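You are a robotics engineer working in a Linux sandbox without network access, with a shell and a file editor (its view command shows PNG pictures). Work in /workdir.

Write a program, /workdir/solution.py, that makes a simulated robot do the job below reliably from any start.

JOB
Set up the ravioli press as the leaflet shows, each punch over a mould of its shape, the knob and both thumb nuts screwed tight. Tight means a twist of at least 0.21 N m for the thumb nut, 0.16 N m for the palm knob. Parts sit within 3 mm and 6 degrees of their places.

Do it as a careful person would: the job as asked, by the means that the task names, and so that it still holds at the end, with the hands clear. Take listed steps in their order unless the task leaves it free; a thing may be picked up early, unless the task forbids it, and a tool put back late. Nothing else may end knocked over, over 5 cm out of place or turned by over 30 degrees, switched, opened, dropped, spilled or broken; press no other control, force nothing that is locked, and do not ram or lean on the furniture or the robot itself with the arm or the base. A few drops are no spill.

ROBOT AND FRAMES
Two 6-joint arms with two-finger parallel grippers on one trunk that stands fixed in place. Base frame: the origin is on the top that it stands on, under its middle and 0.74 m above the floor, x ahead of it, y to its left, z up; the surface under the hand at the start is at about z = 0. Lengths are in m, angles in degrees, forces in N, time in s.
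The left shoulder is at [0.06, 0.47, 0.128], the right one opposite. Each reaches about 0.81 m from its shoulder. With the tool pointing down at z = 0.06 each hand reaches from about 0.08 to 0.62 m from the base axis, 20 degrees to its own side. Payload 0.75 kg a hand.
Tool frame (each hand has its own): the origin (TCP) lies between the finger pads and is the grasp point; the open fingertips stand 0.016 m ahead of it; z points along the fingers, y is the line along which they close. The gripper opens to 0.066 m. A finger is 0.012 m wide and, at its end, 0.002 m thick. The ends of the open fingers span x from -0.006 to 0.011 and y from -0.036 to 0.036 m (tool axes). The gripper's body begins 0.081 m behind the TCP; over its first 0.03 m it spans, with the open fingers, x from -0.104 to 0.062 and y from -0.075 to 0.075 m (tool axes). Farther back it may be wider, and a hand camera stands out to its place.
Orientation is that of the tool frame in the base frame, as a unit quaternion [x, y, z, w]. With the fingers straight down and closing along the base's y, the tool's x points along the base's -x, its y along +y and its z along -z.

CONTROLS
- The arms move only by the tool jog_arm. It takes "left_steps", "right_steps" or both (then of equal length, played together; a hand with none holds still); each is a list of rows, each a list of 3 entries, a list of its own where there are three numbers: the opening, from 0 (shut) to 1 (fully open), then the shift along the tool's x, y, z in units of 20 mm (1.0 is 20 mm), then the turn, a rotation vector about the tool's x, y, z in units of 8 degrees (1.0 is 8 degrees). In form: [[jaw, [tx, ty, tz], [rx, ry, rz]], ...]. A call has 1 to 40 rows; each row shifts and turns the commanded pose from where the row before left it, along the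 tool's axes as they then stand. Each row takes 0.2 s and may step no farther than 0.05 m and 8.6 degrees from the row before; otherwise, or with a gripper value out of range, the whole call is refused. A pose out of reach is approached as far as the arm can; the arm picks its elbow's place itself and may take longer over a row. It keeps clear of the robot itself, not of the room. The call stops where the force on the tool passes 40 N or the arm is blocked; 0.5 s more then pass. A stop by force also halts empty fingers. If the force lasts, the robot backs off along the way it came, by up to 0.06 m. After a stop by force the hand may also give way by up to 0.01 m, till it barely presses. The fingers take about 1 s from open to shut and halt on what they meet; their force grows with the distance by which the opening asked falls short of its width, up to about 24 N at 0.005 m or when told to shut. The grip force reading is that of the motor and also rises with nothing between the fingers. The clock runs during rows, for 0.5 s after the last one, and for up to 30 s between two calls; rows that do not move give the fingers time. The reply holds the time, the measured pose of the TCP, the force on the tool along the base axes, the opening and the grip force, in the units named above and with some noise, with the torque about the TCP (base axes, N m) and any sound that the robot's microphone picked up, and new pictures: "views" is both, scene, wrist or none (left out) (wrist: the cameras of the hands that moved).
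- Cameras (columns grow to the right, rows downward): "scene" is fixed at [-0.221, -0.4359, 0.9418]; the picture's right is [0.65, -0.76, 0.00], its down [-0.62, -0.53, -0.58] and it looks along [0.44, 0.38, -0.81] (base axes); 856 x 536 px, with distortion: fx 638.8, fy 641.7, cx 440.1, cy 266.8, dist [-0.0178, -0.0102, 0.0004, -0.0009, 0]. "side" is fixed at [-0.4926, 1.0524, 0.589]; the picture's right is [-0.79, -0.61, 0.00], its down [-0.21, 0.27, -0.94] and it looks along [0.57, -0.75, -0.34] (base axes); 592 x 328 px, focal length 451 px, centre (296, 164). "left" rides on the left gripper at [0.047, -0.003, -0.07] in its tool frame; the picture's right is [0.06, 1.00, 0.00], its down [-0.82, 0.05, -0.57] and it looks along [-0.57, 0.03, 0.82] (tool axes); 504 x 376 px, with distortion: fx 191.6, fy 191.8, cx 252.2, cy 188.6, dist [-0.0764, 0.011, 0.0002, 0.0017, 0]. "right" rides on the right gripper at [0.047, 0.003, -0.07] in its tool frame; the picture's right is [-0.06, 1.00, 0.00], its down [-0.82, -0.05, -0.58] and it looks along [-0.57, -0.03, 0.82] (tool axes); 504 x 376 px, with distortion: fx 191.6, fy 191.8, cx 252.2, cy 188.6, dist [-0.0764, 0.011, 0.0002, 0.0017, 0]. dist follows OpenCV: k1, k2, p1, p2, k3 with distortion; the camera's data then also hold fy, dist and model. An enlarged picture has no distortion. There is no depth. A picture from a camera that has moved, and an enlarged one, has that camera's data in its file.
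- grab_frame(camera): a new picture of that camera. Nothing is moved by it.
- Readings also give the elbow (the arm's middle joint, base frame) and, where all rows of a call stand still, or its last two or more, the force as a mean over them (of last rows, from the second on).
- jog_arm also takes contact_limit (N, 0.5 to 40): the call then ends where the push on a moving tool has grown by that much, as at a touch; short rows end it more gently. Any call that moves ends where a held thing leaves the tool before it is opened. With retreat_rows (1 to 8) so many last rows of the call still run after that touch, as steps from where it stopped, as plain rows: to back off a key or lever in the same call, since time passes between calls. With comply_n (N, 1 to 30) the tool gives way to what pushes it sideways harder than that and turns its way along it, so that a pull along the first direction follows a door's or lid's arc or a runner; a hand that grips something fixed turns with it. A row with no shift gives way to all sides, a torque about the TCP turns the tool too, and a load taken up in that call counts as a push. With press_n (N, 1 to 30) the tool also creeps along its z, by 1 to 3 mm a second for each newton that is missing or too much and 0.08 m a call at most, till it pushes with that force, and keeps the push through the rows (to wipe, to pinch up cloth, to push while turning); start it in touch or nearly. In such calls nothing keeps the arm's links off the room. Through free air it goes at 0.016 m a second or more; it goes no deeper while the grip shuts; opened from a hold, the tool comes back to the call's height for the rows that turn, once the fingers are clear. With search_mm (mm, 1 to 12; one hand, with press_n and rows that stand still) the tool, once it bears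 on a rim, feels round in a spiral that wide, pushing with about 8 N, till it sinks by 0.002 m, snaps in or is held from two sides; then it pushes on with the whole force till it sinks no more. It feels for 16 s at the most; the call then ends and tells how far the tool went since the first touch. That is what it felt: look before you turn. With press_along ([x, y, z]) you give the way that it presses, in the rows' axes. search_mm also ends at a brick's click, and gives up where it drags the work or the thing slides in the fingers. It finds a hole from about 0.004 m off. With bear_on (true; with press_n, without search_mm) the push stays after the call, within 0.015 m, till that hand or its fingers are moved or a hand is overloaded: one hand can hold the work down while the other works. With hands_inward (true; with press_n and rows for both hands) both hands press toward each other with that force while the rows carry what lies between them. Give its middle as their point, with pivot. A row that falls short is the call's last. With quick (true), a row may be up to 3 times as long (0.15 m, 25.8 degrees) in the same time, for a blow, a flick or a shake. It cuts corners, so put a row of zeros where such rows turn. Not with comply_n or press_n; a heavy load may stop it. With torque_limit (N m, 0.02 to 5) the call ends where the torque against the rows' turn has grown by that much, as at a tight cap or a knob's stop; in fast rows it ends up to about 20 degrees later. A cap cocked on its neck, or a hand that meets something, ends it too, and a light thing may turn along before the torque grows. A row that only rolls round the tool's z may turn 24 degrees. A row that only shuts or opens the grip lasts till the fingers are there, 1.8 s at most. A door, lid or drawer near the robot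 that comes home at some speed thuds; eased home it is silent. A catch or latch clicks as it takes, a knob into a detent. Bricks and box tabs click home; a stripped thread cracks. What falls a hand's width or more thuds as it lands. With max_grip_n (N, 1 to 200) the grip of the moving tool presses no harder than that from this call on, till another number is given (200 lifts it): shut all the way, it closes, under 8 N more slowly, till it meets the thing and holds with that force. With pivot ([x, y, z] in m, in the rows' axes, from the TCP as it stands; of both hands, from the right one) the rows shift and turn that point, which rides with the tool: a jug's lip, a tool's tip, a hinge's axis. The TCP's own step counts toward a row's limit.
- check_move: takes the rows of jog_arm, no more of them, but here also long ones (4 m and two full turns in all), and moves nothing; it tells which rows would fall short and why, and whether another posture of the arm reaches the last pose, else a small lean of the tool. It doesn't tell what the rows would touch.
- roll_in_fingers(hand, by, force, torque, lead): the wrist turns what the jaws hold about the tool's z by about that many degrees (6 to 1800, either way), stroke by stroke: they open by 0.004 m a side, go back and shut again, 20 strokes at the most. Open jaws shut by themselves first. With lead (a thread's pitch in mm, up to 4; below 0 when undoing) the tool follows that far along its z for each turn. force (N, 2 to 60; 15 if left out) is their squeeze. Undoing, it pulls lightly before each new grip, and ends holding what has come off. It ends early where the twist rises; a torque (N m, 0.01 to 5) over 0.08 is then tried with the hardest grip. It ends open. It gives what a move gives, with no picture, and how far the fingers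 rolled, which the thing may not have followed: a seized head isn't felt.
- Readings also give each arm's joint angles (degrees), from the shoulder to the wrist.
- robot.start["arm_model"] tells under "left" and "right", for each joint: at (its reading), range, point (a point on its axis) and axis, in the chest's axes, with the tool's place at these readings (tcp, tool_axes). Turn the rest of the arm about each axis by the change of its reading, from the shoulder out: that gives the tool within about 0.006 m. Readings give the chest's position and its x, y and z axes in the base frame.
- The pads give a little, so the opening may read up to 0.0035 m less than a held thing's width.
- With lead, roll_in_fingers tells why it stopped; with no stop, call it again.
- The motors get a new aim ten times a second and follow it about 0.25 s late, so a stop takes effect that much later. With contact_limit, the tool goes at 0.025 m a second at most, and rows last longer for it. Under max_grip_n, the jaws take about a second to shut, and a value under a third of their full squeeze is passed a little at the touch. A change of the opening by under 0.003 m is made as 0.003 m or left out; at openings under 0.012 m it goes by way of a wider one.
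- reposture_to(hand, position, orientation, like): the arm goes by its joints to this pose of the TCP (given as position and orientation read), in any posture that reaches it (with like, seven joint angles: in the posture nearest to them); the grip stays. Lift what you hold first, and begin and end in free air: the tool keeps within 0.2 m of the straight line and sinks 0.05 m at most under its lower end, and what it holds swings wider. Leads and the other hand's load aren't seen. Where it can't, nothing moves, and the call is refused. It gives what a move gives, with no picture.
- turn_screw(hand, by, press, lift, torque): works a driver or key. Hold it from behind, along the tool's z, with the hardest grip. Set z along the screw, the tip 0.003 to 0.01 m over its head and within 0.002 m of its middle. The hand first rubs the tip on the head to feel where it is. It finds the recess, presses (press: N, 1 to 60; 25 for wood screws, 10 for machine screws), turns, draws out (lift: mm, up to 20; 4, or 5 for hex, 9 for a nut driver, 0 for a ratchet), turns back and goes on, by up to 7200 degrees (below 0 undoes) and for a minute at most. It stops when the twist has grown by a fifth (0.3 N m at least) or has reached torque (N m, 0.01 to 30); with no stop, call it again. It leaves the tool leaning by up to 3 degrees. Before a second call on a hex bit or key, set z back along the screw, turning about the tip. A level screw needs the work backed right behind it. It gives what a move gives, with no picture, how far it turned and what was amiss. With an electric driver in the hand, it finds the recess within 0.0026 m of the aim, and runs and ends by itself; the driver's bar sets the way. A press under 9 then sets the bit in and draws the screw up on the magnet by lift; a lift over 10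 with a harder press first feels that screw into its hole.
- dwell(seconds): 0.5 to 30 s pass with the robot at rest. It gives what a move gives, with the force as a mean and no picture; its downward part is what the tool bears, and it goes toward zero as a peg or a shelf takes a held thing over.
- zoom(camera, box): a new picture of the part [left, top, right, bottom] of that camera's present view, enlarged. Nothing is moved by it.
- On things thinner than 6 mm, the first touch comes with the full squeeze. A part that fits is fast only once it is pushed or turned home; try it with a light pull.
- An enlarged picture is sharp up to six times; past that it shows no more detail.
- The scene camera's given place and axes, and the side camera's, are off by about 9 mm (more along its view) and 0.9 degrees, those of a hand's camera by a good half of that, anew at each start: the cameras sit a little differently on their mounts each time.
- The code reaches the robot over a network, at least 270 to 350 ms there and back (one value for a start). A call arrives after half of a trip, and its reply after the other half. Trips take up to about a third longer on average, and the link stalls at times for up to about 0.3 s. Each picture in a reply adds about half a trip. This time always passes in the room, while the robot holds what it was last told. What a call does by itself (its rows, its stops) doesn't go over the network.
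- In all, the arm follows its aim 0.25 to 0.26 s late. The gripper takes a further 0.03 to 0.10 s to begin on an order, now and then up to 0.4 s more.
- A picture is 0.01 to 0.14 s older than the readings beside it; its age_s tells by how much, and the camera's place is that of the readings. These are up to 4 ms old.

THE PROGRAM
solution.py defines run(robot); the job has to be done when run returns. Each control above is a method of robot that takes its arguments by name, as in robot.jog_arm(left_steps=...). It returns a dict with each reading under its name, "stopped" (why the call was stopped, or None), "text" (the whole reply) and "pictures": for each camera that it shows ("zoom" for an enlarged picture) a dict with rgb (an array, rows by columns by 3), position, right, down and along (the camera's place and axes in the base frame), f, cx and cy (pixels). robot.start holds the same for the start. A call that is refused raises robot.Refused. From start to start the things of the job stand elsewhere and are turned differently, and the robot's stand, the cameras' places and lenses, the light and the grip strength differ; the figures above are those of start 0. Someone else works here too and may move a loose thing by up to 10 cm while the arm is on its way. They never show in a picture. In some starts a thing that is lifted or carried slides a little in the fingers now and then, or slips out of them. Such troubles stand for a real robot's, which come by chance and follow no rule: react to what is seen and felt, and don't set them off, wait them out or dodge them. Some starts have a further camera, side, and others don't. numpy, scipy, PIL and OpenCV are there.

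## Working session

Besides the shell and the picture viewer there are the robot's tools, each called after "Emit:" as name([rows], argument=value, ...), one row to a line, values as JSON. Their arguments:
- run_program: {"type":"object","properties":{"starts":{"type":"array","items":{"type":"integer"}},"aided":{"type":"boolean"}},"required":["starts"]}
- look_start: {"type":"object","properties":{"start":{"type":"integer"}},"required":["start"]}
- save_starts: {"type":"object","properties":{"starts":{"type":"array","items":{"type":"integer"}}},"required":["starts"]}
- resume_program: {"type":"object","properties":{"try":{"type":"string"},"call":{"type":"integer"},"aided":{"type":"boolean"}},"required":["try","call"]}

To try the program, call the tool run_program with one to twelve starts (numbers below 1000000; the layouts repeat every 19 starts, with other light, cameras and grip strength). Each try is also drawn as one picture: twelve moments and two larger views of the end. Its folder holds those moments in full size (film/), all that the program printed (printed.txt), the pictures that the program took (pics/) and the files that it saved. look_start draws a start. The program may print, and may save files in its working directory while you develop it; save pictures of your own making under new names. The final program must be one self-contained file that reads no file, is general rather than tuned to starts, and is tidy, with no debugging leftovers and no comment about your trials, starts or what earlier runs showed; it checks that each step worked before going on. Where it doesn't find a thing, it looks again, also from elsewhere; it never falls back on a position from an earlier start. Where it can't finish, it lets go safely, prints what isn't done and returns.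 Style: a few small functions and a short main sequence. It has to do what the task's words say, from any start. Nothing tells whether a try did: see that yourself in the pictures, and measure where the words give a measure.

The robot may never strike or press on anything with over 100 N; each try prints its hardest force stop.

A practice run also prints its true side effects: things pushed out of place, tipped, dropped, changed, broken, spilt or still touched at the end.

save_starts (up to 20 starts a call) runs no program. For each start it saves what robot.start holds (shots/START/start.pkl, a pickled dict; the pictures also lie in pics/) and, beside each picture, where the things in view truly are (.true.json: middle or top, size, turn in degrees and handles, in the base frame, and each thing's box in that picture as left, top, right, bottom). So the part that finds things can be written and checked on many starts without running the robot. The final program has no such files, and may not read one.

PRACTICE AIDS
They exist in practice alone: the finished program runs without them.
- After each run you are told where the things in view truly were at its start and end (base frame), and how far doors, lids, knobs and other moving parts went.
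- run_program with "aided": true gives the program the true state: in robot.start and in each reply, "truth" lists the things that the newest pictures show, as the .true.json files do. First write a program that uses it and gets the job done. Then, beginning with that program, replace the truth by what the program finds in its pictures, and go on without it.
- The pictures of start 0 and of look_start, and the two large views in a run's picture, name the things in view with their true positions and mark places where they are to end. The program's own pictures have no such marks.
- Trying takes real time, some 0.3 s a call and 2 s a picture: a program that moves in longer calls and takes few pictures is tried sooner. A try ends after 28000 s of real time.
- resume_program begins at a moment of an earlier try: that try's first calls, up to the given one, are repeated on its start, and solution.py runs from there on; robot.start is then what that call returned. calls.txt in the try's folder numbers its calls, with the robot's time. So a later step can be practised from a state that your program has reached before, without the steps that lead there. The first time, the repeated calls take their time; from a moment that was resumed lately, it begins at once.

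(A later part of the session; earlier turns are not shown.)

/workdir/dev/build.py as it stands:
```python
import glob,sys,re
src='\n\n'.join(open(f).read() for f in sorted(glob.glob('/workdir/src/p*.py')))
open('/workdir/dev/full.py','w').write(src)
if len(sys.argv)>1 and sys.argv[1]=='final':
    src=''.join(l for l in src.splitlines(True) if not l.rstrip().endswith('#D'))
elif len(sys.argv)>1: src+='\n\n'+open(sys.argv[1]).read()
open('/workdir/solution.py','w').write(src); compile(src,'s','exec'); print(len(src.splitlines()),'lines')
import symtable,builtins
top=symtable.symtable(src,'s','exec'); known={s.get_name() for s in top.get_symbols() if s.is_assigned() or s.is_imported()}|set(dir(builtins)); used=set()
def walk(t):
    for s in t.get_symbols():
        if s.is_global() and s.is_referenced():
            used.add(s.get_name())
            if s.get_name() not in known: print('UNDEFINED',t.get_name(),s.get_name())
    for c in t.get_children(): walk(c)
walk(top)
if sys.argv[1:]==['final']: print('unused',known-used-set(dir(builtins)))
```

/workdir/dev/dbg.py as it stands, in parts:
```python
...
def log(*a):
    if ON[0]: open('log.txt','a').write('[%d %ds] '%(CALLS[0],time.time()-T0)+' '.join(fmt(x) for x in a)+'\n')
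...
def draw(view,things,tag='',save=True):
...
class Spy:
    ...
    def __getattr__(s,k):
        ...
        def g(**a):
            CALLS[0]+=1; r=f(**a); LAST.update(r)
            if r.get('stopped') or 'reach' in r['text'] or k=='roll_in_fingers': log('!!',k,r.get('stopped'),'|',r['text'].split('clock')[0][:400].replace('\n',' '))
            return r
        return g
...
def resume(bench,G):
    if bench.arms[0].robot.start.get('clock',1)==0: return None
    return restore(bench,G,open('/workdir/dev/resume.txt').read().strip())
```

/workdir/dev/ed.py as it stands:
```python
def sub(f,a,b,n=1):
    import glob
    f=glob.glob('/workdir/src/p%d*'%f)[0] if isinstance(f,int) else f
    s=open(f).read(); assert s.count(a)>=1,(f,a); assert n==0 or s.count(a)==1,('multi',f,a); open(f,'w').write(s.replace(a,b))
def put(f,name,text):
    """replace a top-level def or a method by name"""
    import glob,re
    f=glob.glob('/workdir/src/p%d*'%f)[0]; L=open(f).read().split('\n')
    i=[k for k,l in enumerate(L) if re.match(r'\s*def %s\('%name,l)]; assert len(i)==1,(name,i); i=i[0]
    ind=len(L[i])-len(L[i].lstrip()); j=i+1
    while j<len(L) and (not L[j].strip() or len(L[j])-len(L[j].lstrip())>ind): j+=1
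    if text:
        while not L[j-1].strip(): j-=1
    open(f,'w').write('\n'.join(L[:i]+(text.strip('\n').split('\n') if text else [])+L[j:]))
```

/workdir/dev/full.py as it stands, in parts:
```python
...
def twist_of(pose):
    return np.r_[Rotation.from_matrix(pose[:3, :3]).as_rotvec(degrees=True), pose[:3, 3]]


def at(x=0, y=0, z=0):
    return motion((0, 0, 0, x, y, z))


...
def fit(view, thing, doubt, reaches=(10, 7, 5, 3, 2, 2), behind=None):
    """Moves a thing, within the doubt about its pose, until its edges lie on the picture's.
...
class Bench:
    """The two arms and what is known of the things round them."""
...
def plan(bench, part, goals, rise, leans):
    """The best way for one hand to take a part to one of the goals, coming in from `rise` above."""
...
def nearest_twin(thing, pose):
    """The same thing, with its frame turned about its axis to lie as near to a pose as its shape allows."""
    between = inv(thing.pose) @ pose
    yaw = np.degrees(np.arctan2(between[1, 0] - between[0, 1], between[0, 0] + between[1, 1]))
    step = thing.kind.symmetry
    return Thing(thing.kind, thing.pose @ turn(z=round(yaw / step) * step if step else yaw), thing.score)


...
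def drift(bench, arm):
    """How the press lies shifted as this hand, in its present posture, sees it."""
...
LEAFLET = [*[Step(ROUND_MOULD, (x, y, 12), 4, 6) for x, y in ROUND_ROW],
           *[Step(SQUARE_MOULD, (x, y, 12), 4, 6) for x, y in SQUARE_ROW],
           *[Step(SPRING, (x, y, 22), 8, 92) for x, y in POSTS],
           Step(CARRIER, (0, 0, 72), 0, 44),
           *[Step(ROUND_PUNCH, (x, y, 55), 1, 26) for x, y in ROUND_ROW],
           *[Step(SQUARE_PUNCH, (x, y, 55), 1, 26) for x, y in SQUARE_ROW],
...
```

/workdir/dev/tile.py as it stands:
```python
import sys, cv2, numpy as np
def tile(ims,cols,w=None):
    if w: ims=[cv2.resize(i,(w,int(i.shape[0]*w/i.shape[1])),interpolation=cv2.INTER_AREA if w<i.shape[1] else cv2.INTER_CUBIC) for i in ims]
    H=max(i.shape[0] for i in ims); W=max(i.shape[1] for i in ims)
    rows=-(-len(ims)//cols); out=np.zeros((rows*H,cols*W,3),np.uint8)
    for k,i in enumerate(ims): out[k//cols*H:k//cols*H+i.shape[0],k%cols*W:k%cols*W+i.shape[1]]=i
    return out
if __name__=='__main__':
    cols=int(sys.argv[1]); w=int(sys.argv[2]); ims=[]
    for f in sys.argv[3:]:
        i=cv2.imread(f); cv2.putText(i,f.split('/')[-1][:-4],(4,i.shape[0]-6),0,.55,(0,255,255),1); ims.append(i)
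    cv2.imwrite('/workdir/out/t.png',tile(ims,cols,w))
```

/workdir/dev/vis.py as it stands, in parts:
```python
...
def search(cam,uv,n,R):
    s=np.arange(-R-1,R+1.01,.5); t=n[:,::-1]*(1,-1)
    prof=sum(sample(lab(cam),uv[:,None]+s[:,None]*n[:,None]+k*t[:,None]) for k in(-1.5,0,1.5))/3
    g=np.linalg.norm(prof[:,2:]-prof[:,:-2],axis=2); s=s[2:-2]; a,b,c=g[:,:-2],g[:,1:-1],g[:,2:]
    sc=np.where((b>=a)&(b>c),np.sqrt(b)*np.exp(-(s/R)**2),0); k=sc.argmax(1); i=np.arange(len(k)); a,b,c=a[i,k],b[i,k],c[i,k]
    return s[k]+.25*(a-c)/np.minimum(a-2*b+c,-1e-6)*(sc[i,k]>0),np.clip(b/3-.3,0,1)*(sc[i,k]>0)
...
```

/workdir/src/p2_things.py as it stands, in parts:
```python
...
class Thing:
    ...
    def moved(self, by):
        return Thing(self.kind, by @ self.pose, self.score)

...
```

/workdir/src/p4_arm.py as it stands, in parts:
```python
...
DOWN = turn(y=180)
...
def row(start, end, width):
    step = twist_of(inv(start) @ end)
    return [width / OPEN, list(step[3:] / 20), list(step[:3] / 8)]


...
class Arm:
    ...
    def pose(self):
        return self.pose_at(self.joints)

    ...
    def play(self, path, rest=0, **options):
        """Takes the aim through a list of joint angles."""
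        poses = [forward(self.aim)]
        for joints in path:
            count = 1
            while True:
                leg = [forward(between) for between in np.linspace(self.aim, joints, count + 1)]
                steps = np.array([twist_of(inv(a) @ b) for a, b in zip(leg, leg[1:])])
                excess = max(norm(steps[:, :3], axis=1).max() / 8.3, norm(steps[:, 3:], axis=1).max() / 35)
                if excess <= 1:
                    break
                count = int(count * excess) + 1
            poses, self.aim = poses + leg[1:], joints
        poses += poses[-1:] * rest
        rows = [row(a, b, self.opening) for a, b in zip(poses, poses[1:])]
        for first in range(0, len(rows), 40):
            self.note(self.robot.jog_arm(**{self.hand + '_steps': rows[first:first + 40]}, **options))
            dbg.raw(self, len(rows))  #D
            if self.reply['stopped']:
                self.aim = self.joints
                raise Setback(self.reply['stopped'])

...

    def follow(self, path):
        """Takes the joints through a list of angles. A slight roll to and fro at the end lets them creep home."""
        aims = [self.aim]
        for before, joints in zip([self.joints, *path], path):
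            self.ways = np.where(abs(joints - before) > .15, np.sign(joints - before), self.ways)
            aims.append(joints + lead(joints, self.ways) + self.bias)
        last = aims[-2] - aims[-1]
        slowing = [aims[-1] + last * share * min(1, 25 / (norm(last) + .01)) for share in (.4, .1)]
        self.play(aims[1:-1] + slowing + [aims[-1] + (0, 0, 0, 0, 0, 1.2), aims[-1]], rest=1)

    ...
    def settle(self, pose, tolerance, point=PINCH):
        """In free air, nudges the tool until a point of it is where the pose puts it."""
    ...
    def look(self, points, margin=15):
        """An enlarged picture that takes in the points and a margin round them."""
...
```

Emit:
run_program(starts=[69,78,83,85])

```text
start 69: the program ran to its end; ended at 2388 s after 671 calls; force stops 0; side effects: none; picture: runs/016_start69/film.png
truly, at the start (base frame, m): round mould middle [0.238, -0.005, 0.01], turned 130.0 degrees; round punch middle [0.416, -0.153, 0.019], turned -131.0 degrees; round mould middle [0.158, -0.04, 0.01], turned -175.0 degrees; round punch middle [0.489, -0.014, 0.019], turned 179.0 degrees; round mould middle [0.132, -0.252, 0.01], turned 102.0 degrees; round punch middle [0.606, -0.289, 0.019], turned 127.0 degrees; square mould middle [0.206, -0.168, 0.01], turned 176.0 degrees; square punch middle [0.317, -0.162, 0.019], turned -46.0 degrees; square mould middle [0.279, -0.296, 0.01], turned 93.0 degrees; square punch middle [0.184, -0.405, 0.019], turned -88.0 degrees; square mould middle [0.559, -0.364, 0.01], turned -78.0 degrees; square punch middle [0.282, -0.371, 0.019], turned -24.0 degrees; punch carrier middle [0.163, 0.295, 0.011], turned 1.0 degrees; top plate middle [0.532, 0.318, 0.019], turned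 -171.0 degrees; coil spring middle [0.193, 0.186, 0.025], turned 158.0 degrees; coil spring middle [0.286, 0.16, 0.025], turned 123.0 degrees
truly, at the end (base frame, m): round mould middle [0.411, 0.0, 0.022], turned 100.0 degrees; round punch middle [0.411, -0.062, 0.075], turned 123.0 degrees; round mould middle [0.411, -0.062, 0.022], turned 125.0 degrees; round punch middle [0.411, -0.001, 0.075], turned -112.0 degrees; square mould middle [0.349, 0.062, 0.022], turned -180.0 degrees; square punch middle [0.348, -0.001, 0.075], turned -89.0 degrees; square mould middle [0.349, -0.063, 0.022], turned -180.0 degrees; square punch middle [0.348, -0.062, 0.075], turned -90.0 degrees; square mould middle [0.348, 0.001, 0.022], turned 0.0 degrees; square punch middle [0.349, 0.062, 0.075], turned 0.0 degrees; punch carrier middle [0.38, 0.0, 0.083], turned -90.0 degrees; top plate middle [0.38, -0.001, 0.113], turned 90.0 degrees; coil spring middle [0.38, -0.113, 0.047], turned -88.0 degrees; coil spring middle [0.38, 0.113, 0.047], turned -30.0 degrees; thumb nut middle [0.38, 0.113, 0.114], turned 136.0 degrees; thumb nut middle [0.38, -0.113, 0.113], turned -81.0 degrees

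start 78: the program ran to its end; ended at 633 s after 305 calls; force stops 1, the hardest at 40 N; side effects: press carrier is still touched; picture: runs/016_start78/film.png
truly, at the start (base frame, m): round mould middle [0.202, -0.021, 0.01], turned -58.0 degrees; round punch middle [0.65, -0.279, 0.019], turned -72.0 degrees; round mould middle [0.1, -0.306, 0.01], turned -174.0 degrees; round punch middle [0.476, -0.305, 0.021], turned -90.0 degrees; round mould middle [0.323, -0.364, 0.01], turned -84.0 degrees; round punch middle [0.561, -0.299, 0.019], turned 117.0 degrees; square mould middle [0.337, -0.214, 0.01], turned -12.0 degrees; square punch middle [0.476, -0.243, 0.021], turned -90.0 degrees; square mould middle [0.221, -0.224, 0.01], turned -12.0 degrees; square punch middle [0.072, -0.239, 0.019], turned 152.0 degrees; square mould middle [0.268, -0.294, 0.01], turned -16.0 degrees; square punch middle [0.429, -0.17, 0.019], turned 107.0 degrees; punch carrier middle [0.19, 0.274, 0.011], turned -100.0 degrees; top plate middle [0.457, 0.317, 0.019], turned -89.0 degrees; coil spring middle [0.486, 0.055, 0.025], turned 113.0 degrees; coil spring middle [0.212, -0.084, 0.025], turned 149.0 degrees
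truly, at the end (base frame, m): round mould middle [0.411, 0.0, 0.022], turned -73.0 degrees; round punch middle [0.65, -0.279, 0.019], turned -72.0 degrees; round mould middle [0.411, 0.061, 0.022], turned -83.0 degrees; round punch middle [0.476, -0.305, 0.021], turned -90.0 degrees; round mould middle [0.411, -0.062, 0.022], turned -97.0 degrees; round punch middle [0.561, -0.299, 0.019], turned 117.0 degrees; square mould middle [0.35, 0.001, 0.022], turned 90.0 degrees; square punch middle [0.476, -0.243, 0.021], turned -90.0 degrees; square mould middle [0.349, -0.062, 0.022], turned 0.0 degrees; square punch middle [0.072, -0.239, 0.019], turned 152.0 degrees; square mould middle [0.349, 0.061, 0.022], turned 0.0 degrees; square punch middle [0.429, -0.17, 0.019], turned 107.0 degrees; punch carrier middle [0.373, 0.001, 0.124], turned -87.0 degrees; top plate middle [0.457, 0.317, 0.019], turned -89.0 degrees; coil spring middle [0.38, -0.113, 0.047], turned 118.0 degrees; coil spring middle [0.38, 0.112, 0.047], turned -180.0 degrees
not done 8 stopped in row 5 (left hand): the force on the tool passed its limit at 40 N (the readings are from after the stop); the commanded pose is now the measured one

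start 83: the program ran to its end; ended at 694 s after 352 calls; force stops 1, the hardest at 47 N; side effects: press carrier is still touched; picture: runs/016_start83/film.png
truly, at the start (base frame, m): round mould middle [0.144, -0.004, 0.01], turned -108.0 degrees; round punch middle [0.63, -0.394, 0.019], turned -117.0 degrees; round mould middle [0.319, -0.21, 0.01], turned -20.0 degrees; round punch middle [0.18, -0.407, 0.019], turned -13.0 degrees; round mould middle [0.616, -0.258, 0.01], turned 162.0 degrees; round punch middle [0.183, -0.086, 0.019], turned 72.0 degrees; square mould middle [0.094, -0.217, 0.01], turned 46.0 degrees; square punch middle [0.545, -0.245, 0.019], turned 7.0 degrees; square mould middle [0.238, -0.206, 0.01], turned -97.0 degrees; square punch middle [0.292, -0.003, 0.019], turned 67.0 degrees; square mould middle [0.193, -0.306, 0.01], turned 24.0 degrees; square punch middle [0.357, -0.386, 0.019], turned -135.0 degrees; punch carrier middle [0.356, 0.326, 0.011], turned -82.0 degrees; top plate middle [0.511, 0.381, 0.019], turned 95.0 degrees; coil spring middle [0.197, 0.063, 0.025], turned -86.0 degrees; coil spring middle [0.149, 0.291, 0.025], turned 47.0 degrees
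truly, at the end (base frame, m): round mould middle [0.411, 0.0, 0.022], turned -125.0 degrees; round punch middle [0.63, -0.394, 0.019], turned -117.0 degrees; round mould middle [0.411, 0.062, 0.022], turned -5.0 degrees; round punch middle [0.18, -0.407, 0.019], turned -13.0 degrees; round mould middle [0.411, -0.062, 0.022], turned 13.0 degrees; round punch middle [0.183, -0.086, 0.019], turned 72.0 degrees; square mould middle [0.349, 0.0, 0.022], turned 0.0 degrees; square punch middle [0.545, -0.245, 0.019], turned 7.0 degrees; square mould middle [0.349, -0.062, 0.022], turned -90.0 degrees; square punch middle [0.292, -0.003, 0.019], turned 67.0 degrees; square mould middle [0.349, 0.063, 0.022], turned 90.0 degrees; square punch middle [0.357, -0.386, 0.019], turned -135.0 degrees; punch carrier middle [0.38, 0.0, 0.083], turned -90.0 degrees; top plate middle [0.511, 0.381, 0.019], turned 95.0 degrees; coil spring middle [0.38, -0.113, 0.047], turned -114.0 degrees; coil spring middle [0.38, 0.113, 0.047], turned 63.0 degrees
not done 9 stopped in row 18 (right hand): the force on the tool passed its limit at 47 N (the readings are from after the stop); the commanded pose is now the measured one

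start 85: the program ran to its end; ended at 1201 s after 593 calls; force stops 0; side effects: none; picture: runs/016_start85/film.png
truly, at the start (base frame, m): round mould middle [0.116, -0.106, 0.01], turned -94.0 degrees; round punch middle [0.548, -0.308, 0.019], turned -176.0 degrees; round mould middle [0.394, -0.181, 0.01], turned 0.0 degrees; round punch middle [0.643, -0.273, 0.019], turned 91.0 degrees; round mould middle [0.306, -0.192, 0.01], turned 6.0 degrees; round punch middle [0.477, -0.305, 0.021], turned -53.0 degrees; square mould middle [0.307, -0.404, 0.01], turned 50.0 degrees; square punch middle [0.484, -0.164, 0.019], turned -88.0 degrees; square mould middle [0.288, -0.274, 0.01], turned -14.0 degrees; square punch middle [0.25, -0.023, 0.019], turned -21.0 degrees; square mould middle [0.187, -0.364, 0.01], turned -110.0 degrees; square punch middle [0.625, -0.393, 0.019], turned -108.0 degrees; punch carrier middle [0.27, 0.352, 0.011], turned 96.0 degrees; top plate middle [0.456, 0.294, 0.019], turned -88.0 degrees; coil spring middle [0.259, -0.127, 0.025], turned -88.0 degrees; coil spring middle [0.176, -0.155, 0.025], turned -156.0 degrees
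truly, at the end (base frame, m): round mould middle [0.411, 0.062, 0.022], turned -48.0 degrees; round punch middle [0.548, -0.308, 0.019], turned -176.0 degrees; round mould middle [0.411, 0.001, 0.022], turned 106.0 degrees; round punch middle [0.643, -0.273, 0.019], turned 91.0 degrees; round mould middle [0.411, -0.062, 0.022], turned 6.0 degrees; round punch middle [0.477, -0.305, 0.021], turned -53.0 degrees; square mould middle [0.349, 0.062, 0.022], turned 90.0 degrees; square punch middle [0.484, -0.164, 0.019], turned -88.0 degrees; square mould middle [0.349, -0.062, 0.022], turned 1.0 degrees; square punch middle [0.25, -0.023, 0.019], turned -21.0 degrees; square mould middle [0.349, 0.0, 0.022], turned -90.0 degrees; square punch middle [0.625, -0.393, 0.019], turned -108.0 degrees; punch carrier middle [0.38, 0.0, 0.083], turned -90.0 degrees; top plate middle [0.456, 0.294, 0.019], turned -88.0 degrees; coil spring middle [0.38, 0.113, 0.047], turned -58.0 degrees; coil spring middle [0.379, -0.112, 0.047], turned -172.0 degrees
not done 9 gave up
```

```bash
cd /workdir && cat > dev/sm.py <<'E'
"""python dev/sm.py run [from to] : summary, or the log between two calls"""
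import sys,re
run=sys.argv[1]; L=open(run+'/log.txt').read().replace('np.float64','').splitlines()
def sq(l): return re.sub(r'\s+',' ',re.sub(r'(\d\.\d\d)\d+',r'\1',re.sub(r'^\[(\d+) \d+s\]',r'\1',l))).replace('[ ','[')
def one(l): return re.sub(r'\[[^\]]*\]',lambda m:re.sub(r'-?\d+\.\d*',lambda n:'%.1f'%float(n[0]),m[0]),sq(l))
if len(sys.argv)>3:
    pat=sys.argv[4] if len(sys.argv)>4 else 'settle|found'
    for l in L:
        if int(sys.argv[2])<=int(l[1:].split()[0])<=int(sys.argv[3]) and not re.search(pat,l): print(one(l)[:330 if '!!' in l else 150])
else:
    out=''
    for l in L:
        w=sq(l).split()
        if w[1]=='SAVED': out+=f'\n#{w[4]}@{w[0]}'
        elif w[1]=='plan': out+=' plan('+(re.sub(r"[(),']",'',' '.join(w[-3:])).replace('ight','').replace('eft','') if w[-1] not in('None','False') else '-')+')'
        elif w[1]=='relay': out+=' RELAY'
        elif w[1]=='measure': out+=' m'+w[2][1:]
        elif w[1]=='load': out+=' l'+w[3][1:]
        elif w[1]=='SEAT': out+=' S'+re.search(r'[\d.]+ \[.*',one(l))[0][1:]
        elif w[1]=='SETBACK': out+=f' **{w[0]}:'+' '.join(w[2:])[:60]+'**'
    print(run,out,'\nend',L[-1][:14])
E
for s in 69 78 83 85; do python dev/sm.py runs/016_start$s; done
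```

```text
runs/016_start69 
#0@58 plan(6.85 r 0) m.81 l.93 S.90 [-0.1 0.5 0.0 -0.1 0.0 -0.6 ]
#1@94 plan(7.06 r 4) m.85 l.99 S.92 [-0.6 0.4 -0.1 0.7 0.5 0.0]
#2@129 plan(10.45 r 16) m.85 l.94 S.92 [-0.4 0.1 0.0 1.1 1.1 0.0]
#3@164 plan(6.95 r 0) m.84 l.91 S.94 [-0.5 0.2 0.2 0.1 -0.1 -0.5]
#4@184 plan(6.84 r 0) m.86 l.94 S.89 [-0.7 0.4 0.1 -0.1 1.3 -0.3]
#5@208 plan(8.28 r 8) m.87 l.87 S.96 [-0.4 -0.1 0.3 0.7 1.6 -0.4]
#6@237 plan(6.98 r 24) m.59 S.63 [0.0 0.0 0.1 -0.2 0.0 0.0 ]
#7@271 plan(0.21 l 0) m.58 S.61 [-0.0 0.0 -0.1 -0.0 0.0 0.0 ]
#8@299 plan(1.57 l 8) m.78 l.76 S.94 [0.1 -0.5 -0.3 0.8 -0.1 1.0]
#9@328 plan(5.23 r 8) m.49 l.59 S.98 [-0.1 -0.3 0.1 -0.5 -1.0 0.7 ]
#10@354 plan(9.94 r 16) m.98 l.95 S.98 [-0.4 0.7 -0.6 0.2 -0.4 0.9]
#11@387 plan(11.11 r 24) m.75 l.78 S.97 [0.1 -0.1 -0.2 1.4 -0.1 1.1]
#12@416 plan(5.52 r 8) m.86 l.80 S.97 [-0.3 -0.2 0.2 -0.5 0.1 0.6]
#13@440 plan(4.41 r 0) m.90 l.60 S.95 [-0.4 -0.1 -0.2 0.2 0.2 1.8]
#14@465 plan(10.56 r 16) m.53 l.71 S.83 [-0.3 0.1 0.0 1.5 1.1 1.2]
#15@493 plan(0.89 l 8) m.69 l.67 S.87 [-0.1 0.3 0.1 0.7 0.6 1.3 ]
#16@519 plan(4.97 r 0) m.67 l.83
#16@539 S.76 [1.7 -1.3 0.1 -0.7 0.4 6.4 ]
#17@563 plan(-) RELAY m.74 l.91 plan(5.59 l 0) m.76 l.79
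#17@604 S.58 [0.2 0.5 -0.0 -1.5 -1.0 5.7]
#18@628 plan(0.88 r 8) m.81 l.87
#18@647 S.06 [0.6 0.7 0.0 0.3 -0.2 -4.1]
#19@671 
end [671 1980s] SA
runs/016_start78 
#0@59 plan(6.85 r 0) m.80 l.94 S.90 [-0.6 0.6 -0.2 -0.1 -0.3 -0.7 ]
#1@83 plan(7.06 r 4) m.80 l.96 S.93 [-0.3 0.2 0.0 0.1 0.2 -0.3 ]
#2@109 plan(11.46 r 16) m.87 l.94 S.91 [-0.6 0.6 -0.2 0.3 -0.1 -0.7]
#3@136 plan(6.90 r 0) m.85 l.96 S.95 [-0.8 0.1 -0.2 0.2 -0.3 -0.3]
#4@155 plan(7.06 r 0) m.84 l.95 S.91 [-0.9 0.0 0.1 1.2 0.7 -0.2]
#5@179 plan(8.39 r 8) m.83 l.89 S.99 [-1.0 0.3 0.2 0.0 -0.2 -0.3]
#6@206 plan(8.30 r 28) m.51 S.68 [0.0 0.0 0.2 0.1 -0.1 -4.0 ]
#7@241 plan(0.36 l 4) m.39 S.61 [0.0 0.0 0.2 -0.0 -0.4 0.0 ]
#8@269 plan(1.87 l 12) m.72 l.76 **304:carrier the hand did not get to its place** 
end [305 508s] !! 
runs/016_start83 
#0@58 plan(12.29 r 20) m.93 l.93 S.96 [-0.3 -0.8 0.0 0.5 0.2 -0.7]
#1@87 plan(7.06 r 4) m.81 l.95 l.94 S.90 [-0.3 0.1 0.1 0.3 0.7 -0.2]
#2@128 plan(10.19 r 16) m.84 l.96 S.94 [-0.3 0.2 0.0 1.1 1.5 -0.1]
#3@164 plan(6.91 r 0) m.89 l.90 S.92 [-0.5 0.0 -0.2 -0.0 -0.3 -0.6]
#4@194 plan(7.19 r 0) m.85 l.94 S.96 [0.2 0.1 -0.1 -0.4 -0.6 -0.3]
#5@217 plan(8.41 r 8) m.92 l.86 S.99 [-0.7 0.3 0.1 -0.1 2.0 0.1]
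#6@241 plan(0.21 r 0) m.34 S.63 [0.0 0.0 0.3 0.6 -0.6 -4.0 ]
#7@275 plan(0.20 l 0) m.56 S.67 [0.0 -0.0 0.3 1.4 0.4 -4.0 ]
#8@304 plan(1.35 l 8) m.76 l.63 S.95 [0.3 -0.3 0.3 -0.4 -0.0 0.7]
#9@334 plan(5.71 r 8) m.52 **351:round punch the hand did not get to its place** 
end [352 549s] !! 
runs/016_start85 
#0@59 plan(6.91 r 0) m.82 l.96 l.96 S.90 [-0.2 -0.0 -0.1 -0.1 -0.6 -0.3]
#1@96 plan(7.95 r 4) m.87 l.95 S.92 [-0.6 0.0 0.2 0.4 1.1 -0.3]
#2@132 plan(7.24 l 4) m.87 l.96 l.98 l.96 l.95 l.95 l.97 **228:round mould it did not go in** l.95 plan(6.83 l 0) m.85 l.98 S.94 [-0.0 0.3 -0.1 0.3 0.6 -1.0]
#3@296 plan(7.01 r 0) m.87 l.93 S.92 [-0.4 0.0 0.6 0.5 0.1 -0.7]
#4@320 plan(6.98 r 0) m.07 **322:square mould it was not where it had been** plan(6.93 r 0) m.84 l.93 S.84 [-0.5 0.1 -0.1 0.5 -0.7 -0.5]
#5@376 plan(9.00 r 12) m.92 l.93 S.99 [-0.7 -0.2 0.4 -0.2 0.7 -0.3]
#6@408 plan(0.21 r 0) m.35 S.63 [-0.0 0.0 0.5 -0.1 0.1 -4.0 ]
#7@437 plan(2.96 l 16) m.59 S.59 [0.0 -0.0 -0.5 -1.0 0.1 4.0 ]
#8@466 plan(2.01 l 8) m.72 l.78 S.97 [0.1 -0.2 -0.0 -0.4 -0.8 0.8]
#9@497 plan(11.01 r 0) m.00 **500:round punch it was not where it had been** plan(11.39 r 0) m.00 **532:round punch it was not where it had been** plan(12.78 r 0) m.00 **564:round punch it was not where it had been** 
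end [593 909s] fou
```

```bash
cd /workdir && python dev/sm.py runs/016_start69 535 562 | cut -c1-260;  python dev/sm.py runs/016_start69 645 671 | cut -c1-200 | (head -8; tail -5); grep -E "ROLL" runs/016_start69/log.txt | head -3 | cut -c1-14; python dev/tile.py 5 320 $(ls runs/016_start69/d/*_roll.jpg | sed -n '1p;5p;10p;11p;20p;21p;22p;30p') $(ls runs/016_start69/d/*_seat.jpg | tail -2)
```

```text
538 sink -1 0.35 [0.6 1.2 -0.1] [0.7 -0.6 -0.1] 4.40
539 SAVED 539 1068.70 16
540 !! roll_in_fingers the arm has no room for the strokes | 
540 ROLL [-1.1 -0.3 29.5] [47.0 35.5 63.9 4.1 78.9 175.4] 28.50 1122.70
542 !! roll_in_fingers None | 
542 ROLL [-1.3 0.7 19.8] [46.7 36.5 64.2 5.0 78.4 116.3] 65.90 1195.20
544 !! roll_in_fingers None | 
544 ROLL [-3.2 6.3 19.2] [47.0 37.0 63.6 5.9 78.2 169.2] 65.10 1270.20
546 !! roll_in_fingers the arm has no room for the strokes | 
546 ROLL [0.4 0.9 19.8] [46.1 37.0 63.5 6.2 78.9 175.3 ] 28.90 1301.50
548 !! roll_in_fingers the arm has no room for the strokes | 
548 ROLL [-0.4 0.0 19.7] [46.1 37.1 63.3 6.1 79.4 154.5] 29.20 1331.50
550 !! roll_in_fingers None | 
550 ROLL [-4.6 6.1 20.2] [46.3 37.4 62.9 7.9 79.5 167.8] 65.10 1401.70
552 !! roll_in_fingers None | 
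552 ROLL [-0.2 0.7 23.3] [45.0 38.3 60.9 8.8 82.4 166.6] 65.90 1465.50
554 !! roll_in_fingers None | 
554 ROLL [-4.7 6.4 21.4] [45.8 38.9 60.4 9.1 82.7 175.4] 65.50 1530.20
556 !! roll_in_fingers the force on the tool changed by as much as was asked; the commanded pose is now the measured one | 
556 ROLL [4.8 -1.8 61.3] [44.7 38.7 52.9 8.0 91.0 174.9] 65.90 1574.80
558 !! roll_in_fingers the jaws are shut, and hold nothing | 
558 ROLL [4.5 -2.5 61.5] [44.7 38.7 52.9 8.0 91.3 175.3] 0.00 1580.60
646 sink -1 1.25 [-0.0 0.4 0.8] [0.2 0.1 -0.1] 1.90
647 SAVED 647 2319.30 18
648 !! roll_in_fingers the force on the tool changed by as much as was asked; the commanded pose is now the measured one | 
648 ROLL [-1.4 -7.6 89.7] [54.3 52.3 20.3 4.3 97.7 153.8] 64.40 2353.00
650 !! roll_in_fingers the jaws are shut, and hold nothing | 
650 ROLL [-0.6 -7.2 84.9] [54.3 51.7 22.5 4.1 96.0 153.9] 0.40 2358.80
652 !! roll_in_fingers the jaws are shut, and hold nothing | 
652 ROLL [-0.6 -7.2 84.9] [54.3 51.7 22.5 4.1 96.0 153.9] 0.40 2361.60
[540 908s] ROL
[542 944s] ROL
[544 1000s] RO
```

View /workdir/out/t.png

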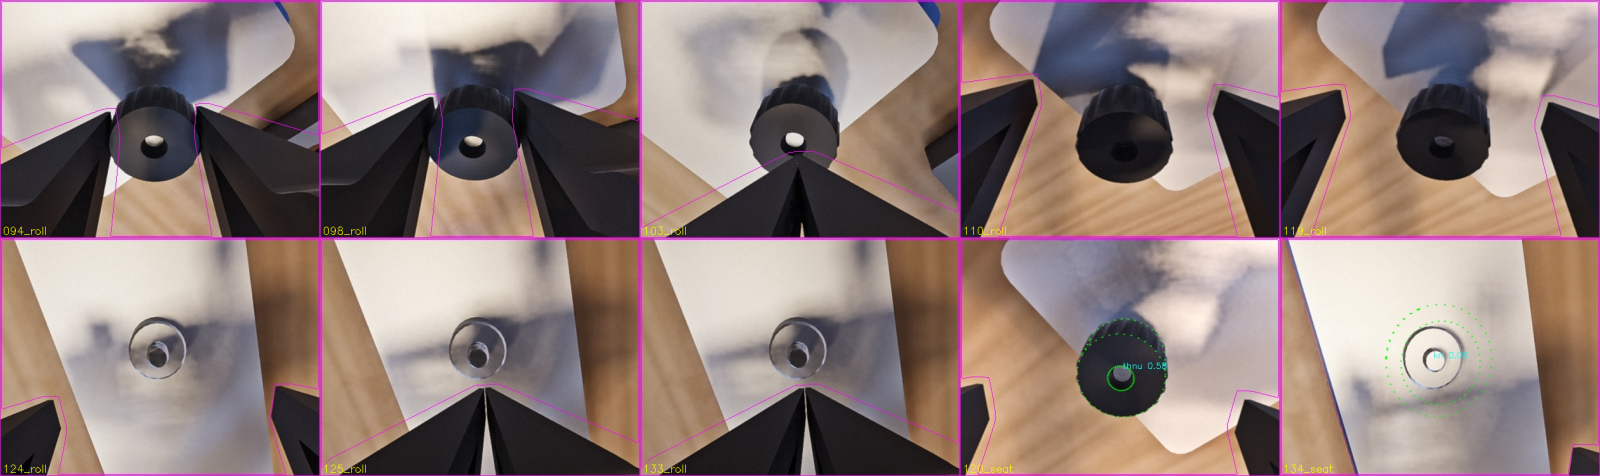

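```bash
cd /workdir && python - <<'E'
import sys; sys.path.insert(0,'dev')
from ed import *
sub(4,'''            count = 1
''','''            count, most = 1, 8.3 if (joints - self.aim)[:5].any() else 23.5
''')
sub(4,".max() / 8.3,",".max() / most,")
sub(4,"    step = twist_of(inv(start) @ end)\n","    step = twist_of(inv(start) @ end).round(7)\n")
sub(4,'''    def follow(''','''    def roll(self, angle, **options):
        self.play([np.r_[self.aim[:5], angle]], **options)

    def follow(''')
sub('dev/dbg.py',"r['text'].split('clock')[0][:400].replace('\\n',' ')","' '.join(l for l in r['text'].splitlines() if not l.startswith(('left_','right_','chest','clock')))[:400]")
E
echo /workdir/runs/016_start69/s/539.pkl > dev/resume.txt
cat > dev/x.py <<'E'
def run(robot):
    robot = dbg.Spy(robot)
    bench = Bench(robot)
    step = LEAFLET[dbg.resume(bench, globals())]
    arm = [a for a in bench.arms if a.load][0]
    seat = Thing(step.kind, bench.press.pose @ at(*step.place))
    arm.load = None
    z = 15
    def tq(tag): dbg.log(tag, arm.joints[5], arm.aim[5] - arm.joints[5], arm.reply[arm.hand + '_wrist_torque'][2], arm.width, twist_of(inv(seat.pose) @ arm.pose)[3:], {k: v for k, v in arm.reply.items() if 'sound' in k or 'hear' in k})
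    for stroke in range(16):
        try:
            arm.roll(150, torque_limit=.3) if stroke > 1 else arm.roll(150)
        except Setback as e:
            pass
        tq('fwd')
        arm.grip(40)
        arm.roll(-150)
        tq('back')
        s = seat.moved(drift(bench, arm))
        view = arm.look(s.moved(at(z=z)).points, 20)
        seen = max((fit(view, s.moved(at(z=h)), (.05, .05, .05, .05, .05, 4)) for h in range(0, 19, 2)), key=lambda t: t.score)
        z = seen.pose[2, 3] - s.pose[2, 3]
        dbg.draw(view, [seen], 'roll'); dbg.log('NUT', view.n, seen.score, twist_of(inv(s.pose) @ seen.pose)[3:])
        grip = at(z=7) @ DOWN @ at(z=-12)
        arm.settle(nearest_twin(s.moved(at(z=z - 1)), arm.pose @ inv(grip)).pose @ grip, 1)
        arm.grip(0)
E
python dev/build.py dev/x.py
```

```text
1044 lines
```

Emit:
resume_program(try="016_start69", call=539)

```text
start 69: the program ran to its end; ended at 1265 s after 127 calls; force stops 0; side effects: press nut is still touched; picture: runs/017_start69/film.png
truly, at the start (base frame, m): round mould middle [0.238, -0.005, 0.01], turned 130.0 degrees; round punch middle [0.416, -0.153, 0.019], turned -131.0 degrees; round mould middle [0.158, -0.04, 0.01], turned -175.0 degrees; round punch middle [0.489, -0.014, 0.019], turned 179.0 degrees; round mould middle [0.132, -0.252, 0.01], turned 102.0 degrees; round punch middle [0.606, -0.289, 0.019], turned 127.0 degrees; square mould middle [0.206, -0.168, 0.01], turned 176.0 degrees; square punch middle [0.317, -0.162, 0.019], turned -46.0 degrees; square mould middle [0.279, -0.296, 0.01], turned 93.0 degrees; square punch middle [0.184, -0.405, 0.019], turned -88.0 degrees; square mould middle [0.559, -0.364, 0.01], turned -78.0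 degrees; square punch middle [0.282, -0.371, 0.019], turned -24.0 degrees; punch carrier middle [0.163, 0.295, 0.011], turned 1.0 degrees; top plate middle [0.532, 0.318, 0.019], turned -171.0 degrees; coil spring middle [0.193, 0.186, 0.025], turned 158.0 degrees; coil spring middle [0.286, 0.16, 0.025], turned 123.0 degrees
truly, at the end (base frame, m): round mould middle [0.411, 0.0, 0.022], turned 100.0 degrees; round punch middle [0.411, -0.061, 0.075], turned 124.0 degrees; round mould middle [0.411, -0.062, 0.022], turned 125.0 degrees; round punch middle [0.411, 0.0, 0.075], turned -112.0 degrees; square mould middle [0.349, 0.062, 0.022], turned -180.0 degrees; square punch middle [0.35, 0.001, 0.075], turned -90.0 degrees; square mould middle [0.349, -0.063, 0.022], turned -180.0 degrees; square punch middle [0.35, -0.061, 0.075], turned -90.0 degrees; square mould middle [0.348, 0.001, 0.022], turned 0.0 degrees; square punch middle [0.35, 0.063, 0.075], turned 0.0 degrees; punch carrier middle [0.38, 0.0, 0.083], turned -90.0 degrees; top plate middle [0.38, 0.0, 0.113], turned 90.0 degrees; coil spring middle [0.38, -0.114, 0.047], turned -88.0 degrees; coil spring middle [0.379, 0.113, 0.047], turned -30.0 degrees; thumb nut middle [0.484, -0.084, 0.008], turned -19.0 degrees; thumb nut middle [0.38, -0.113, 0.107], turned 75.0 degrees
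```

```bash
cd /workdir && grep -E "fwd|back|NUT|!!" runs/017_start69/log.txt | sed -E 's/^\[([0-9]+) ([0-9]+)s\]/\1/; s/ +/ /g' | cut -c1-250 | head -48; tail -1 runs/017_start69/log.txt | cut -c1-20;  python dev/tile.py 5 320 $(ls runs/017_start69/d/*_roll.jpg | sed -n '1p;3p;6p;9p;16p')
```

```text
540 fwd 150.12 -0.12 0.03 28.10 [-1.17 0.57 35.44] {}
542 back -148.28 -1.72 -0.02 40.30 [-2.25 0.56 35.85] {}
544 NUT 95 0.19 [0. 0. 8.19]
549 fwd 150.06 -0.06 0.06 28.90 [-0.88 -0.29 27.71] {}
551 back -148.56 -1.44 0.01 40.00 [-0.99 -0.1 27.69] {}
553 NUT 97 0.29 [0. 0.01 7.07]
556 fwd 149.99 0.01 0.03 28.90 [-0.8 0.83 25.08] {}
558 back -148.11 -1.89 -0.02 40.00 [-0.89 -0.07 24.81] {}
560 NUT 99 0.30 [0. 0.01 6.16]
562 fwd 149.98 0.02 0.06 28.90 [-1.18 -0.28 24.51] {}
564 back -148.29 -1.71 -0.04 40.00 [-1.99 -0.49 24.29] {}
566 NUT 101 0.27 [0. 0.01 5.03]
569 fwd 149.77 0.23 0.02 28.90 [-1.14 0.64 22.93] {}
571 back -148.45 -1.55 0.03 39.60 [-1.42 0.23 22.76] {}
573 NUT 103 0.27 [0. 0. 4.11]
575 fwd 150.29 -0.29 0.05 28.50 [-0.92 -0.26 22.29] {}
577 back -148.25 -1.75 0.02 39.60 [-1.23 0.13 22.26] {}
579 NUT 105 0.35 [-0. 0.01 2.91]
581 fwd 150.00 0.00 0.05 28.10 [-1.12 0.04 21.59] {}
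583 back -148.37 -1.63 0.00 40.30 [-1.13 -0.26 21.56] {}
585 NUT 107 0.24 [-0. 0. 1.48]
589 fwd 149.88 0.12 0.07 28.10 [-1.13 0.56 19.67] {}
591 back -148.32 -1.68 0.02 40.00 [-1.54 0.75 19.75] {}
593 NUT 109 0.27 [-0. -0. 0.8]
596 !! jog_arm stopped in row 6 (right hand): the torque grew by the amount asked; the commanded pose is now the measured one | right joints allow a turn about the tool's z of: [240.0, -100.0] stopped in row 6 (right hand): the torque grew by the amo
596 fwd -68.89 0.00 -0.09 26.60 [ 2.35 -7.45 18.84] {}
598 back -152.91 2.91 0.02 39.60 [ 0.65 -2.53 18.92] {}
600 NUT 111 0.30 [-0. 0.01 0.82]
606 !! jog_arm stopped in row 3 (right hand): the torque grew by the amount asked; the commanded pose is now the measured one | right joints allow a turn about the tool's z of: [300.0, -40.0] stopped in row 3 (right hand): the torque grew by the amou
606 fwd -129.96 0.00 -0.40 26.30 [ 7.33 -0.73 19.14] {}
608 back -152.18 2.18 0.02 40.30 [ 0.62 0.18 18.84] {}
610 NUT 113 0.32 [-0. 0. 0.62]
618 !! jog_arm stopped in row 3 (right hand): the torque grew by the amount asked; the commanded pose is now the measured one | right joints allow a turn about the tool's z of: [300.0, -40.0] stopped in row 3 (right hand): the torque grew by the amou
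618 fwd -126.41 0.00 -0.57 26.30 [ 6.86 -1.33 18.99] {}
620 back -151.89 1.89 0.00 40.00 [ 0.72 -1.02 19.06] {}
622 NUT 115 0.31 [-0. 0.01 0.75]
625 !! jog_arm stopped in row 3 (right hand): the torque grew by the amount asked; the commanded pose is now the measured one | right joints allow a turn about the tool's z of: [300.0, -40.0] stopped in row 3 (right hand): the torque grew by the amou
625 fwd -127.32 0.00 -0.41 25.20 [ 8.42 -1.52 18.85] {}
627 back -151.33 1.33 -0.04 40.30 [ 1.7 -0.6 18.75] {}
629 NUT 117 0.31 [-0. 0.01 0.72]
633 !! jog_arm stopped in row 3 (right hand): the torque grew by the amount asked; the commanded pose is now the measured one | right joints allow a turn about the tool's z of: [300.0, -40.0] stopped in row 3 (right hand): the torque grew by the amou
633 fwd -127.17 0.00 -0.23 28.90 [-3.21 0.33 18.47] {}
635 back -151.42 1.42 -0.01 39.60 [-2.51 0.04 18.39] {}
637 NUT 119 0.26 [-0. 0.01 0.53]
644 !! jog_arm stopped in row 3 (right hand): the torque grew by the amount asked; the commanded pose is now the measured one | right joints allow a turn about the tool's z of: [310.0, -30.0] stopped in row 3 (right hand): the torque grew by the amou
644 fwd -137.35 0.00 -0.53 28.50 [-0.36 -0.23 18.56] {}
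646 back -152.75 2.75 -0.01 40.30 [-0.86 -0.35 18.65] {}
648 NUT 121 0.33 [-0. 0.01 0.74]
[665 937s]    settle
```

View /workdir/out/t.png

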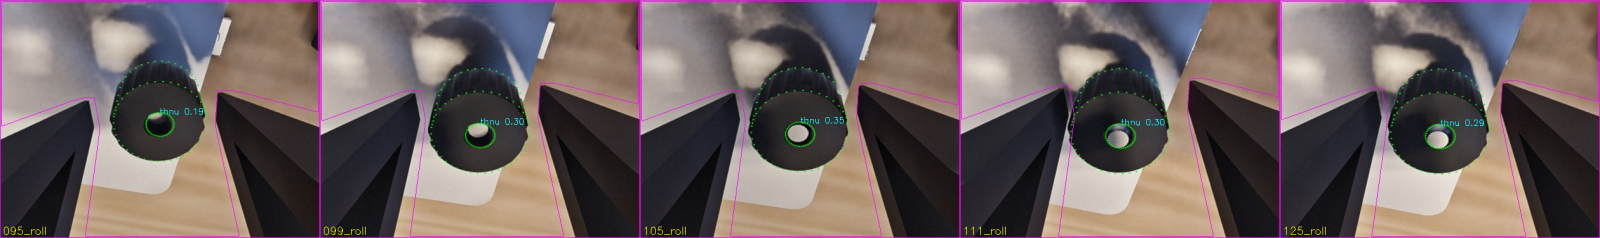

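```bash
cd /workdir && grep -ciE "crack|sound|heard" runs/017_start69/log.txt; python dev/sm.py runs/016_start78 280 305 found | cut -c1-125 | head -24; echo; python dev/sm.py runs/016_start83 334 351 found | cut -c1-125| head -9; echo; python dev/sm.py runs/016_start85 143 175 | cut -c1-110 | head -18; python dev/tile.py 4 400 $(ls runs/016_start78/d/* | tail -2) runs/016_start78/film/$(ls runs/016_start78/film | tail -1) $(ls runs/016_start83/d/* | tail -1) runs/016_start83/film/$(ls runs/016_start83/film | tail -1)  $(ls runs/016_start85/d/*drift* | sed -n 5p) $(ls runs/016_start85/d/*measure* | sed -n '6p;$p')
```

```text
0
281 load 60 0.76 [-7.7 -0.4 0.4 0.1 -2.0 -0.1] 7.50
282 drift 61 0.00 [0.0 0.0 0.0 0.0 -0.0 0.0]
282 settle 0 [3.4 0.9 9.3] [-7.2 -0.2 0.7] [0.4 0.1 -0.3 0.1 0.3 0.1] [1.0 -1.0]
283 settle 1 [-3.4 6.2 -0.2] [0.1 -0.1 0.1] [0.1 -0.2 -0.1 0.0 0.1 0.1] [1.0 -1.0]
284 settle 2 [-2.8 5.5 -3.3 ] [0.1 -0.1 -0.0] [0.1 0.1 -0.2 -0.1 0.0 0.1] [1.0 -1.0]
285 settle 3 [-4.8 8.1 -4.3] [0.9 0.5 -0.3] [0.1 -0.0 -0.1 -0.1 0.0 0.0] [1.0 -1.0]
286 settle 4 [-3.1 4.9 -5.5] [0.3 -0.1 0.1] [0.1 -0.1 -0.1 -0.2 -0.1 -0.1] [-1.0 -1.0]
287 settle 5 [-2.4 3.7 -3.2] [-0.3 -0.3 0.0 ] [0.1 -0.4 -0.1 -0.3 -0.0 -0.1 ] [-1.0 -1.0]
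288 settle 6 [-3.8 4.5 -1.0] [-0.3 0.0 0.1] [0.1 -0.4 -0.2 -0.4 0.3 -0.1] [-1.0 -1.0]
289 settle 7 [-4.3 5.8 -1.4] [0.1 0.2 -0.3] [0.1 -0.3 -0.2 -0.3 0.2 -0.1] [-1.0 -1.0]
290 settle 8 [-2.2 2.6 -2.7 ] [-0.6 -0.3 0.2] [0.1 -0.2 -0.2 -0.2 0.1 -0.2] [-1.0 -1.0]
290 settle 0 [-2.2 2.6 3.3 ] [-0.6 -0.3 0.2] [0.1 -0.2 -0.2 -0.2 0.1 -0.2] [-1.0 -1.0]
291 settle 1 [-2.1 3.0 2.7] [-0.4 -0.3 -0.4 ] [0.1 -0.3 -0.2 -0.2 0.1 -0.1] [1.0 -1.0]
292 settle 2 [-2.1 3.1 2.9] [-0.5 -0.2 -0.2] [0.1 0.1 -0.2 -0.2 0.1 -0.3] [1.0 -1.0]
293 settle 3 [-2.1 3.0 2.9] [-0.5 -0.2 -0.1] [0.1 0.6 -0.2 -0.1 0.2 -0.3] [1.0 -1.0]
294 settle 4 [-2.3 3.4 2.8] [-0.4 -0.1 -0.1] [0.0 1.0 -0.2 -0.1 0.2 -0.4 ] [1.0 -1.0]
295 settle 5 [-2.3 3.3 2.7] [-0.4 -0.1 -0.1] [-0.0 1.5 -0.2 0.0 0.2 -0.5] [1.0 -1.0]
296 settle 6 [-2.3 3.3 2.6] [-0.4 -0.1 -0.1] [-0.1 1.9 -0.2 0.1 0.2 -0.5 ] [1.0 -1.0]
297 settle 7 [-1.6 1.8 -6.8 ] [0.1 0.0 0.3] [-0.1 2.3 -0.2 0.2 0.2 -0.6] [1.0 -1.0]
298 settle 8 [-3.3 1.9 -6.8] [0.3 0.1 0.6] [-0.1 1.8 -0.2 0.1 0.5 -0.4] [-1.0 -1.0]
299 settle 9 [-3.5 2.1 -6.9] [0.3 0.3 0.4] [0.1 1.2 -0.2 0.1 0.6 -0.1] [-1.0 -1.0]
300 settle 10 [-3.8 1.9 -6.6] [0.2 0.4 0.2] [0.2 0.7 -0.2 0.1 0.6 0.2] [-1.0 -1.0]
301 settle 11 [-3.9 2.2 -2.2] [-0.0 0.1 -0.0 ] [0.3 0.2 -0.2 0.2 0.7 0.5] [-1.0 -1.0]
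302 settle 12 [-3.4 2.2 -4.8] [-0.0 0.3 0.0] [0.4 0.1 -0.1 0.2 0.7 0.5] [-1.0 -1.0]

334 SEAT 64 carrier 0.95 [0.3 -0.3 0.3 -0.4 -0.0 0.7]
334 SAVED 334 661.80 9
334 plan round punch [171.3 -409.7 19.0] 1.18 ((5.71), 'right', 8)
334 travel left 80 [300.0 500.0 280.0] [6.5 -9.8 90.6 2.4 98.4 11.2]
335 travel right 180 [176.1 -411.0 79.3 ] [19.2 -20.8 137.9 6.2 68.5 34.7]
336 !! jog_arm None | 
337 measure 0.52 [-1.5 -0.0 -0.0] 0.99
337 settle 0 [3.4 1.5 41.2 ] [1.9 0.7 0.2] [-0.2 -0.7 -0.1 0.6 -0.1 -0.4] [1.0 1.0]
338 !! jog_arm None | 

143 drift 41 0.75 [-0.1 0.1 -0.0 -0.6 0.1 -0.5]
153 sink -1 6.87 [-0.1 -0.8 6.4] [-0.7 -0.3 -0.0] 2.40
154 sink -1 10.91 [1.1 -1.6 3.5] [-0.3 -0.2 0.2] 2.60
155 sink -1 14.96 [1.3 -1.8 3.5] [-0.8 -0.7 0.2] 14.90
156 sink -1 19.05 [1.1 -1.9 3.6] [-1.3 -0.7 -0.1] 11.60
159 load 42 0.98 [-0.0 0.1 -0.0 -0.1 -0.5 -0.3 ] 43.20
160 drift 43 0.76 [-0.0 0.1 -0.0 -0.7 0.0 -0.4]
167 sink -1 3.85 [0.5 -0.8 3.4] [-0.5 -0.3 -0.4] 13.80
168 sink -1 7.75 [0.6 -0.9 3.4 ] [-0.7 -0.7 -0.2 ] 14.20
169 sink -1 11.52 [0.6 -0.7 3.3] [-0.3 -0.3 -0.0] 6.60
170 sink -1 15.33 [0.7 -0.8 3.3] [-0.7 -0.6 0.1] 15.50
171 sink -1 19.11 [0.6 -1.1 3.3] [-0.9 -0.7 -0.2 ] 23.10
174 load 44 0.96 [-0.1 0.2 -0.1 0.1 -0.2 0.1] 43.20
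175 drift 45 0.73 [-0.0 0.1 -0.0 -0.5 0.1 -0.2]
```

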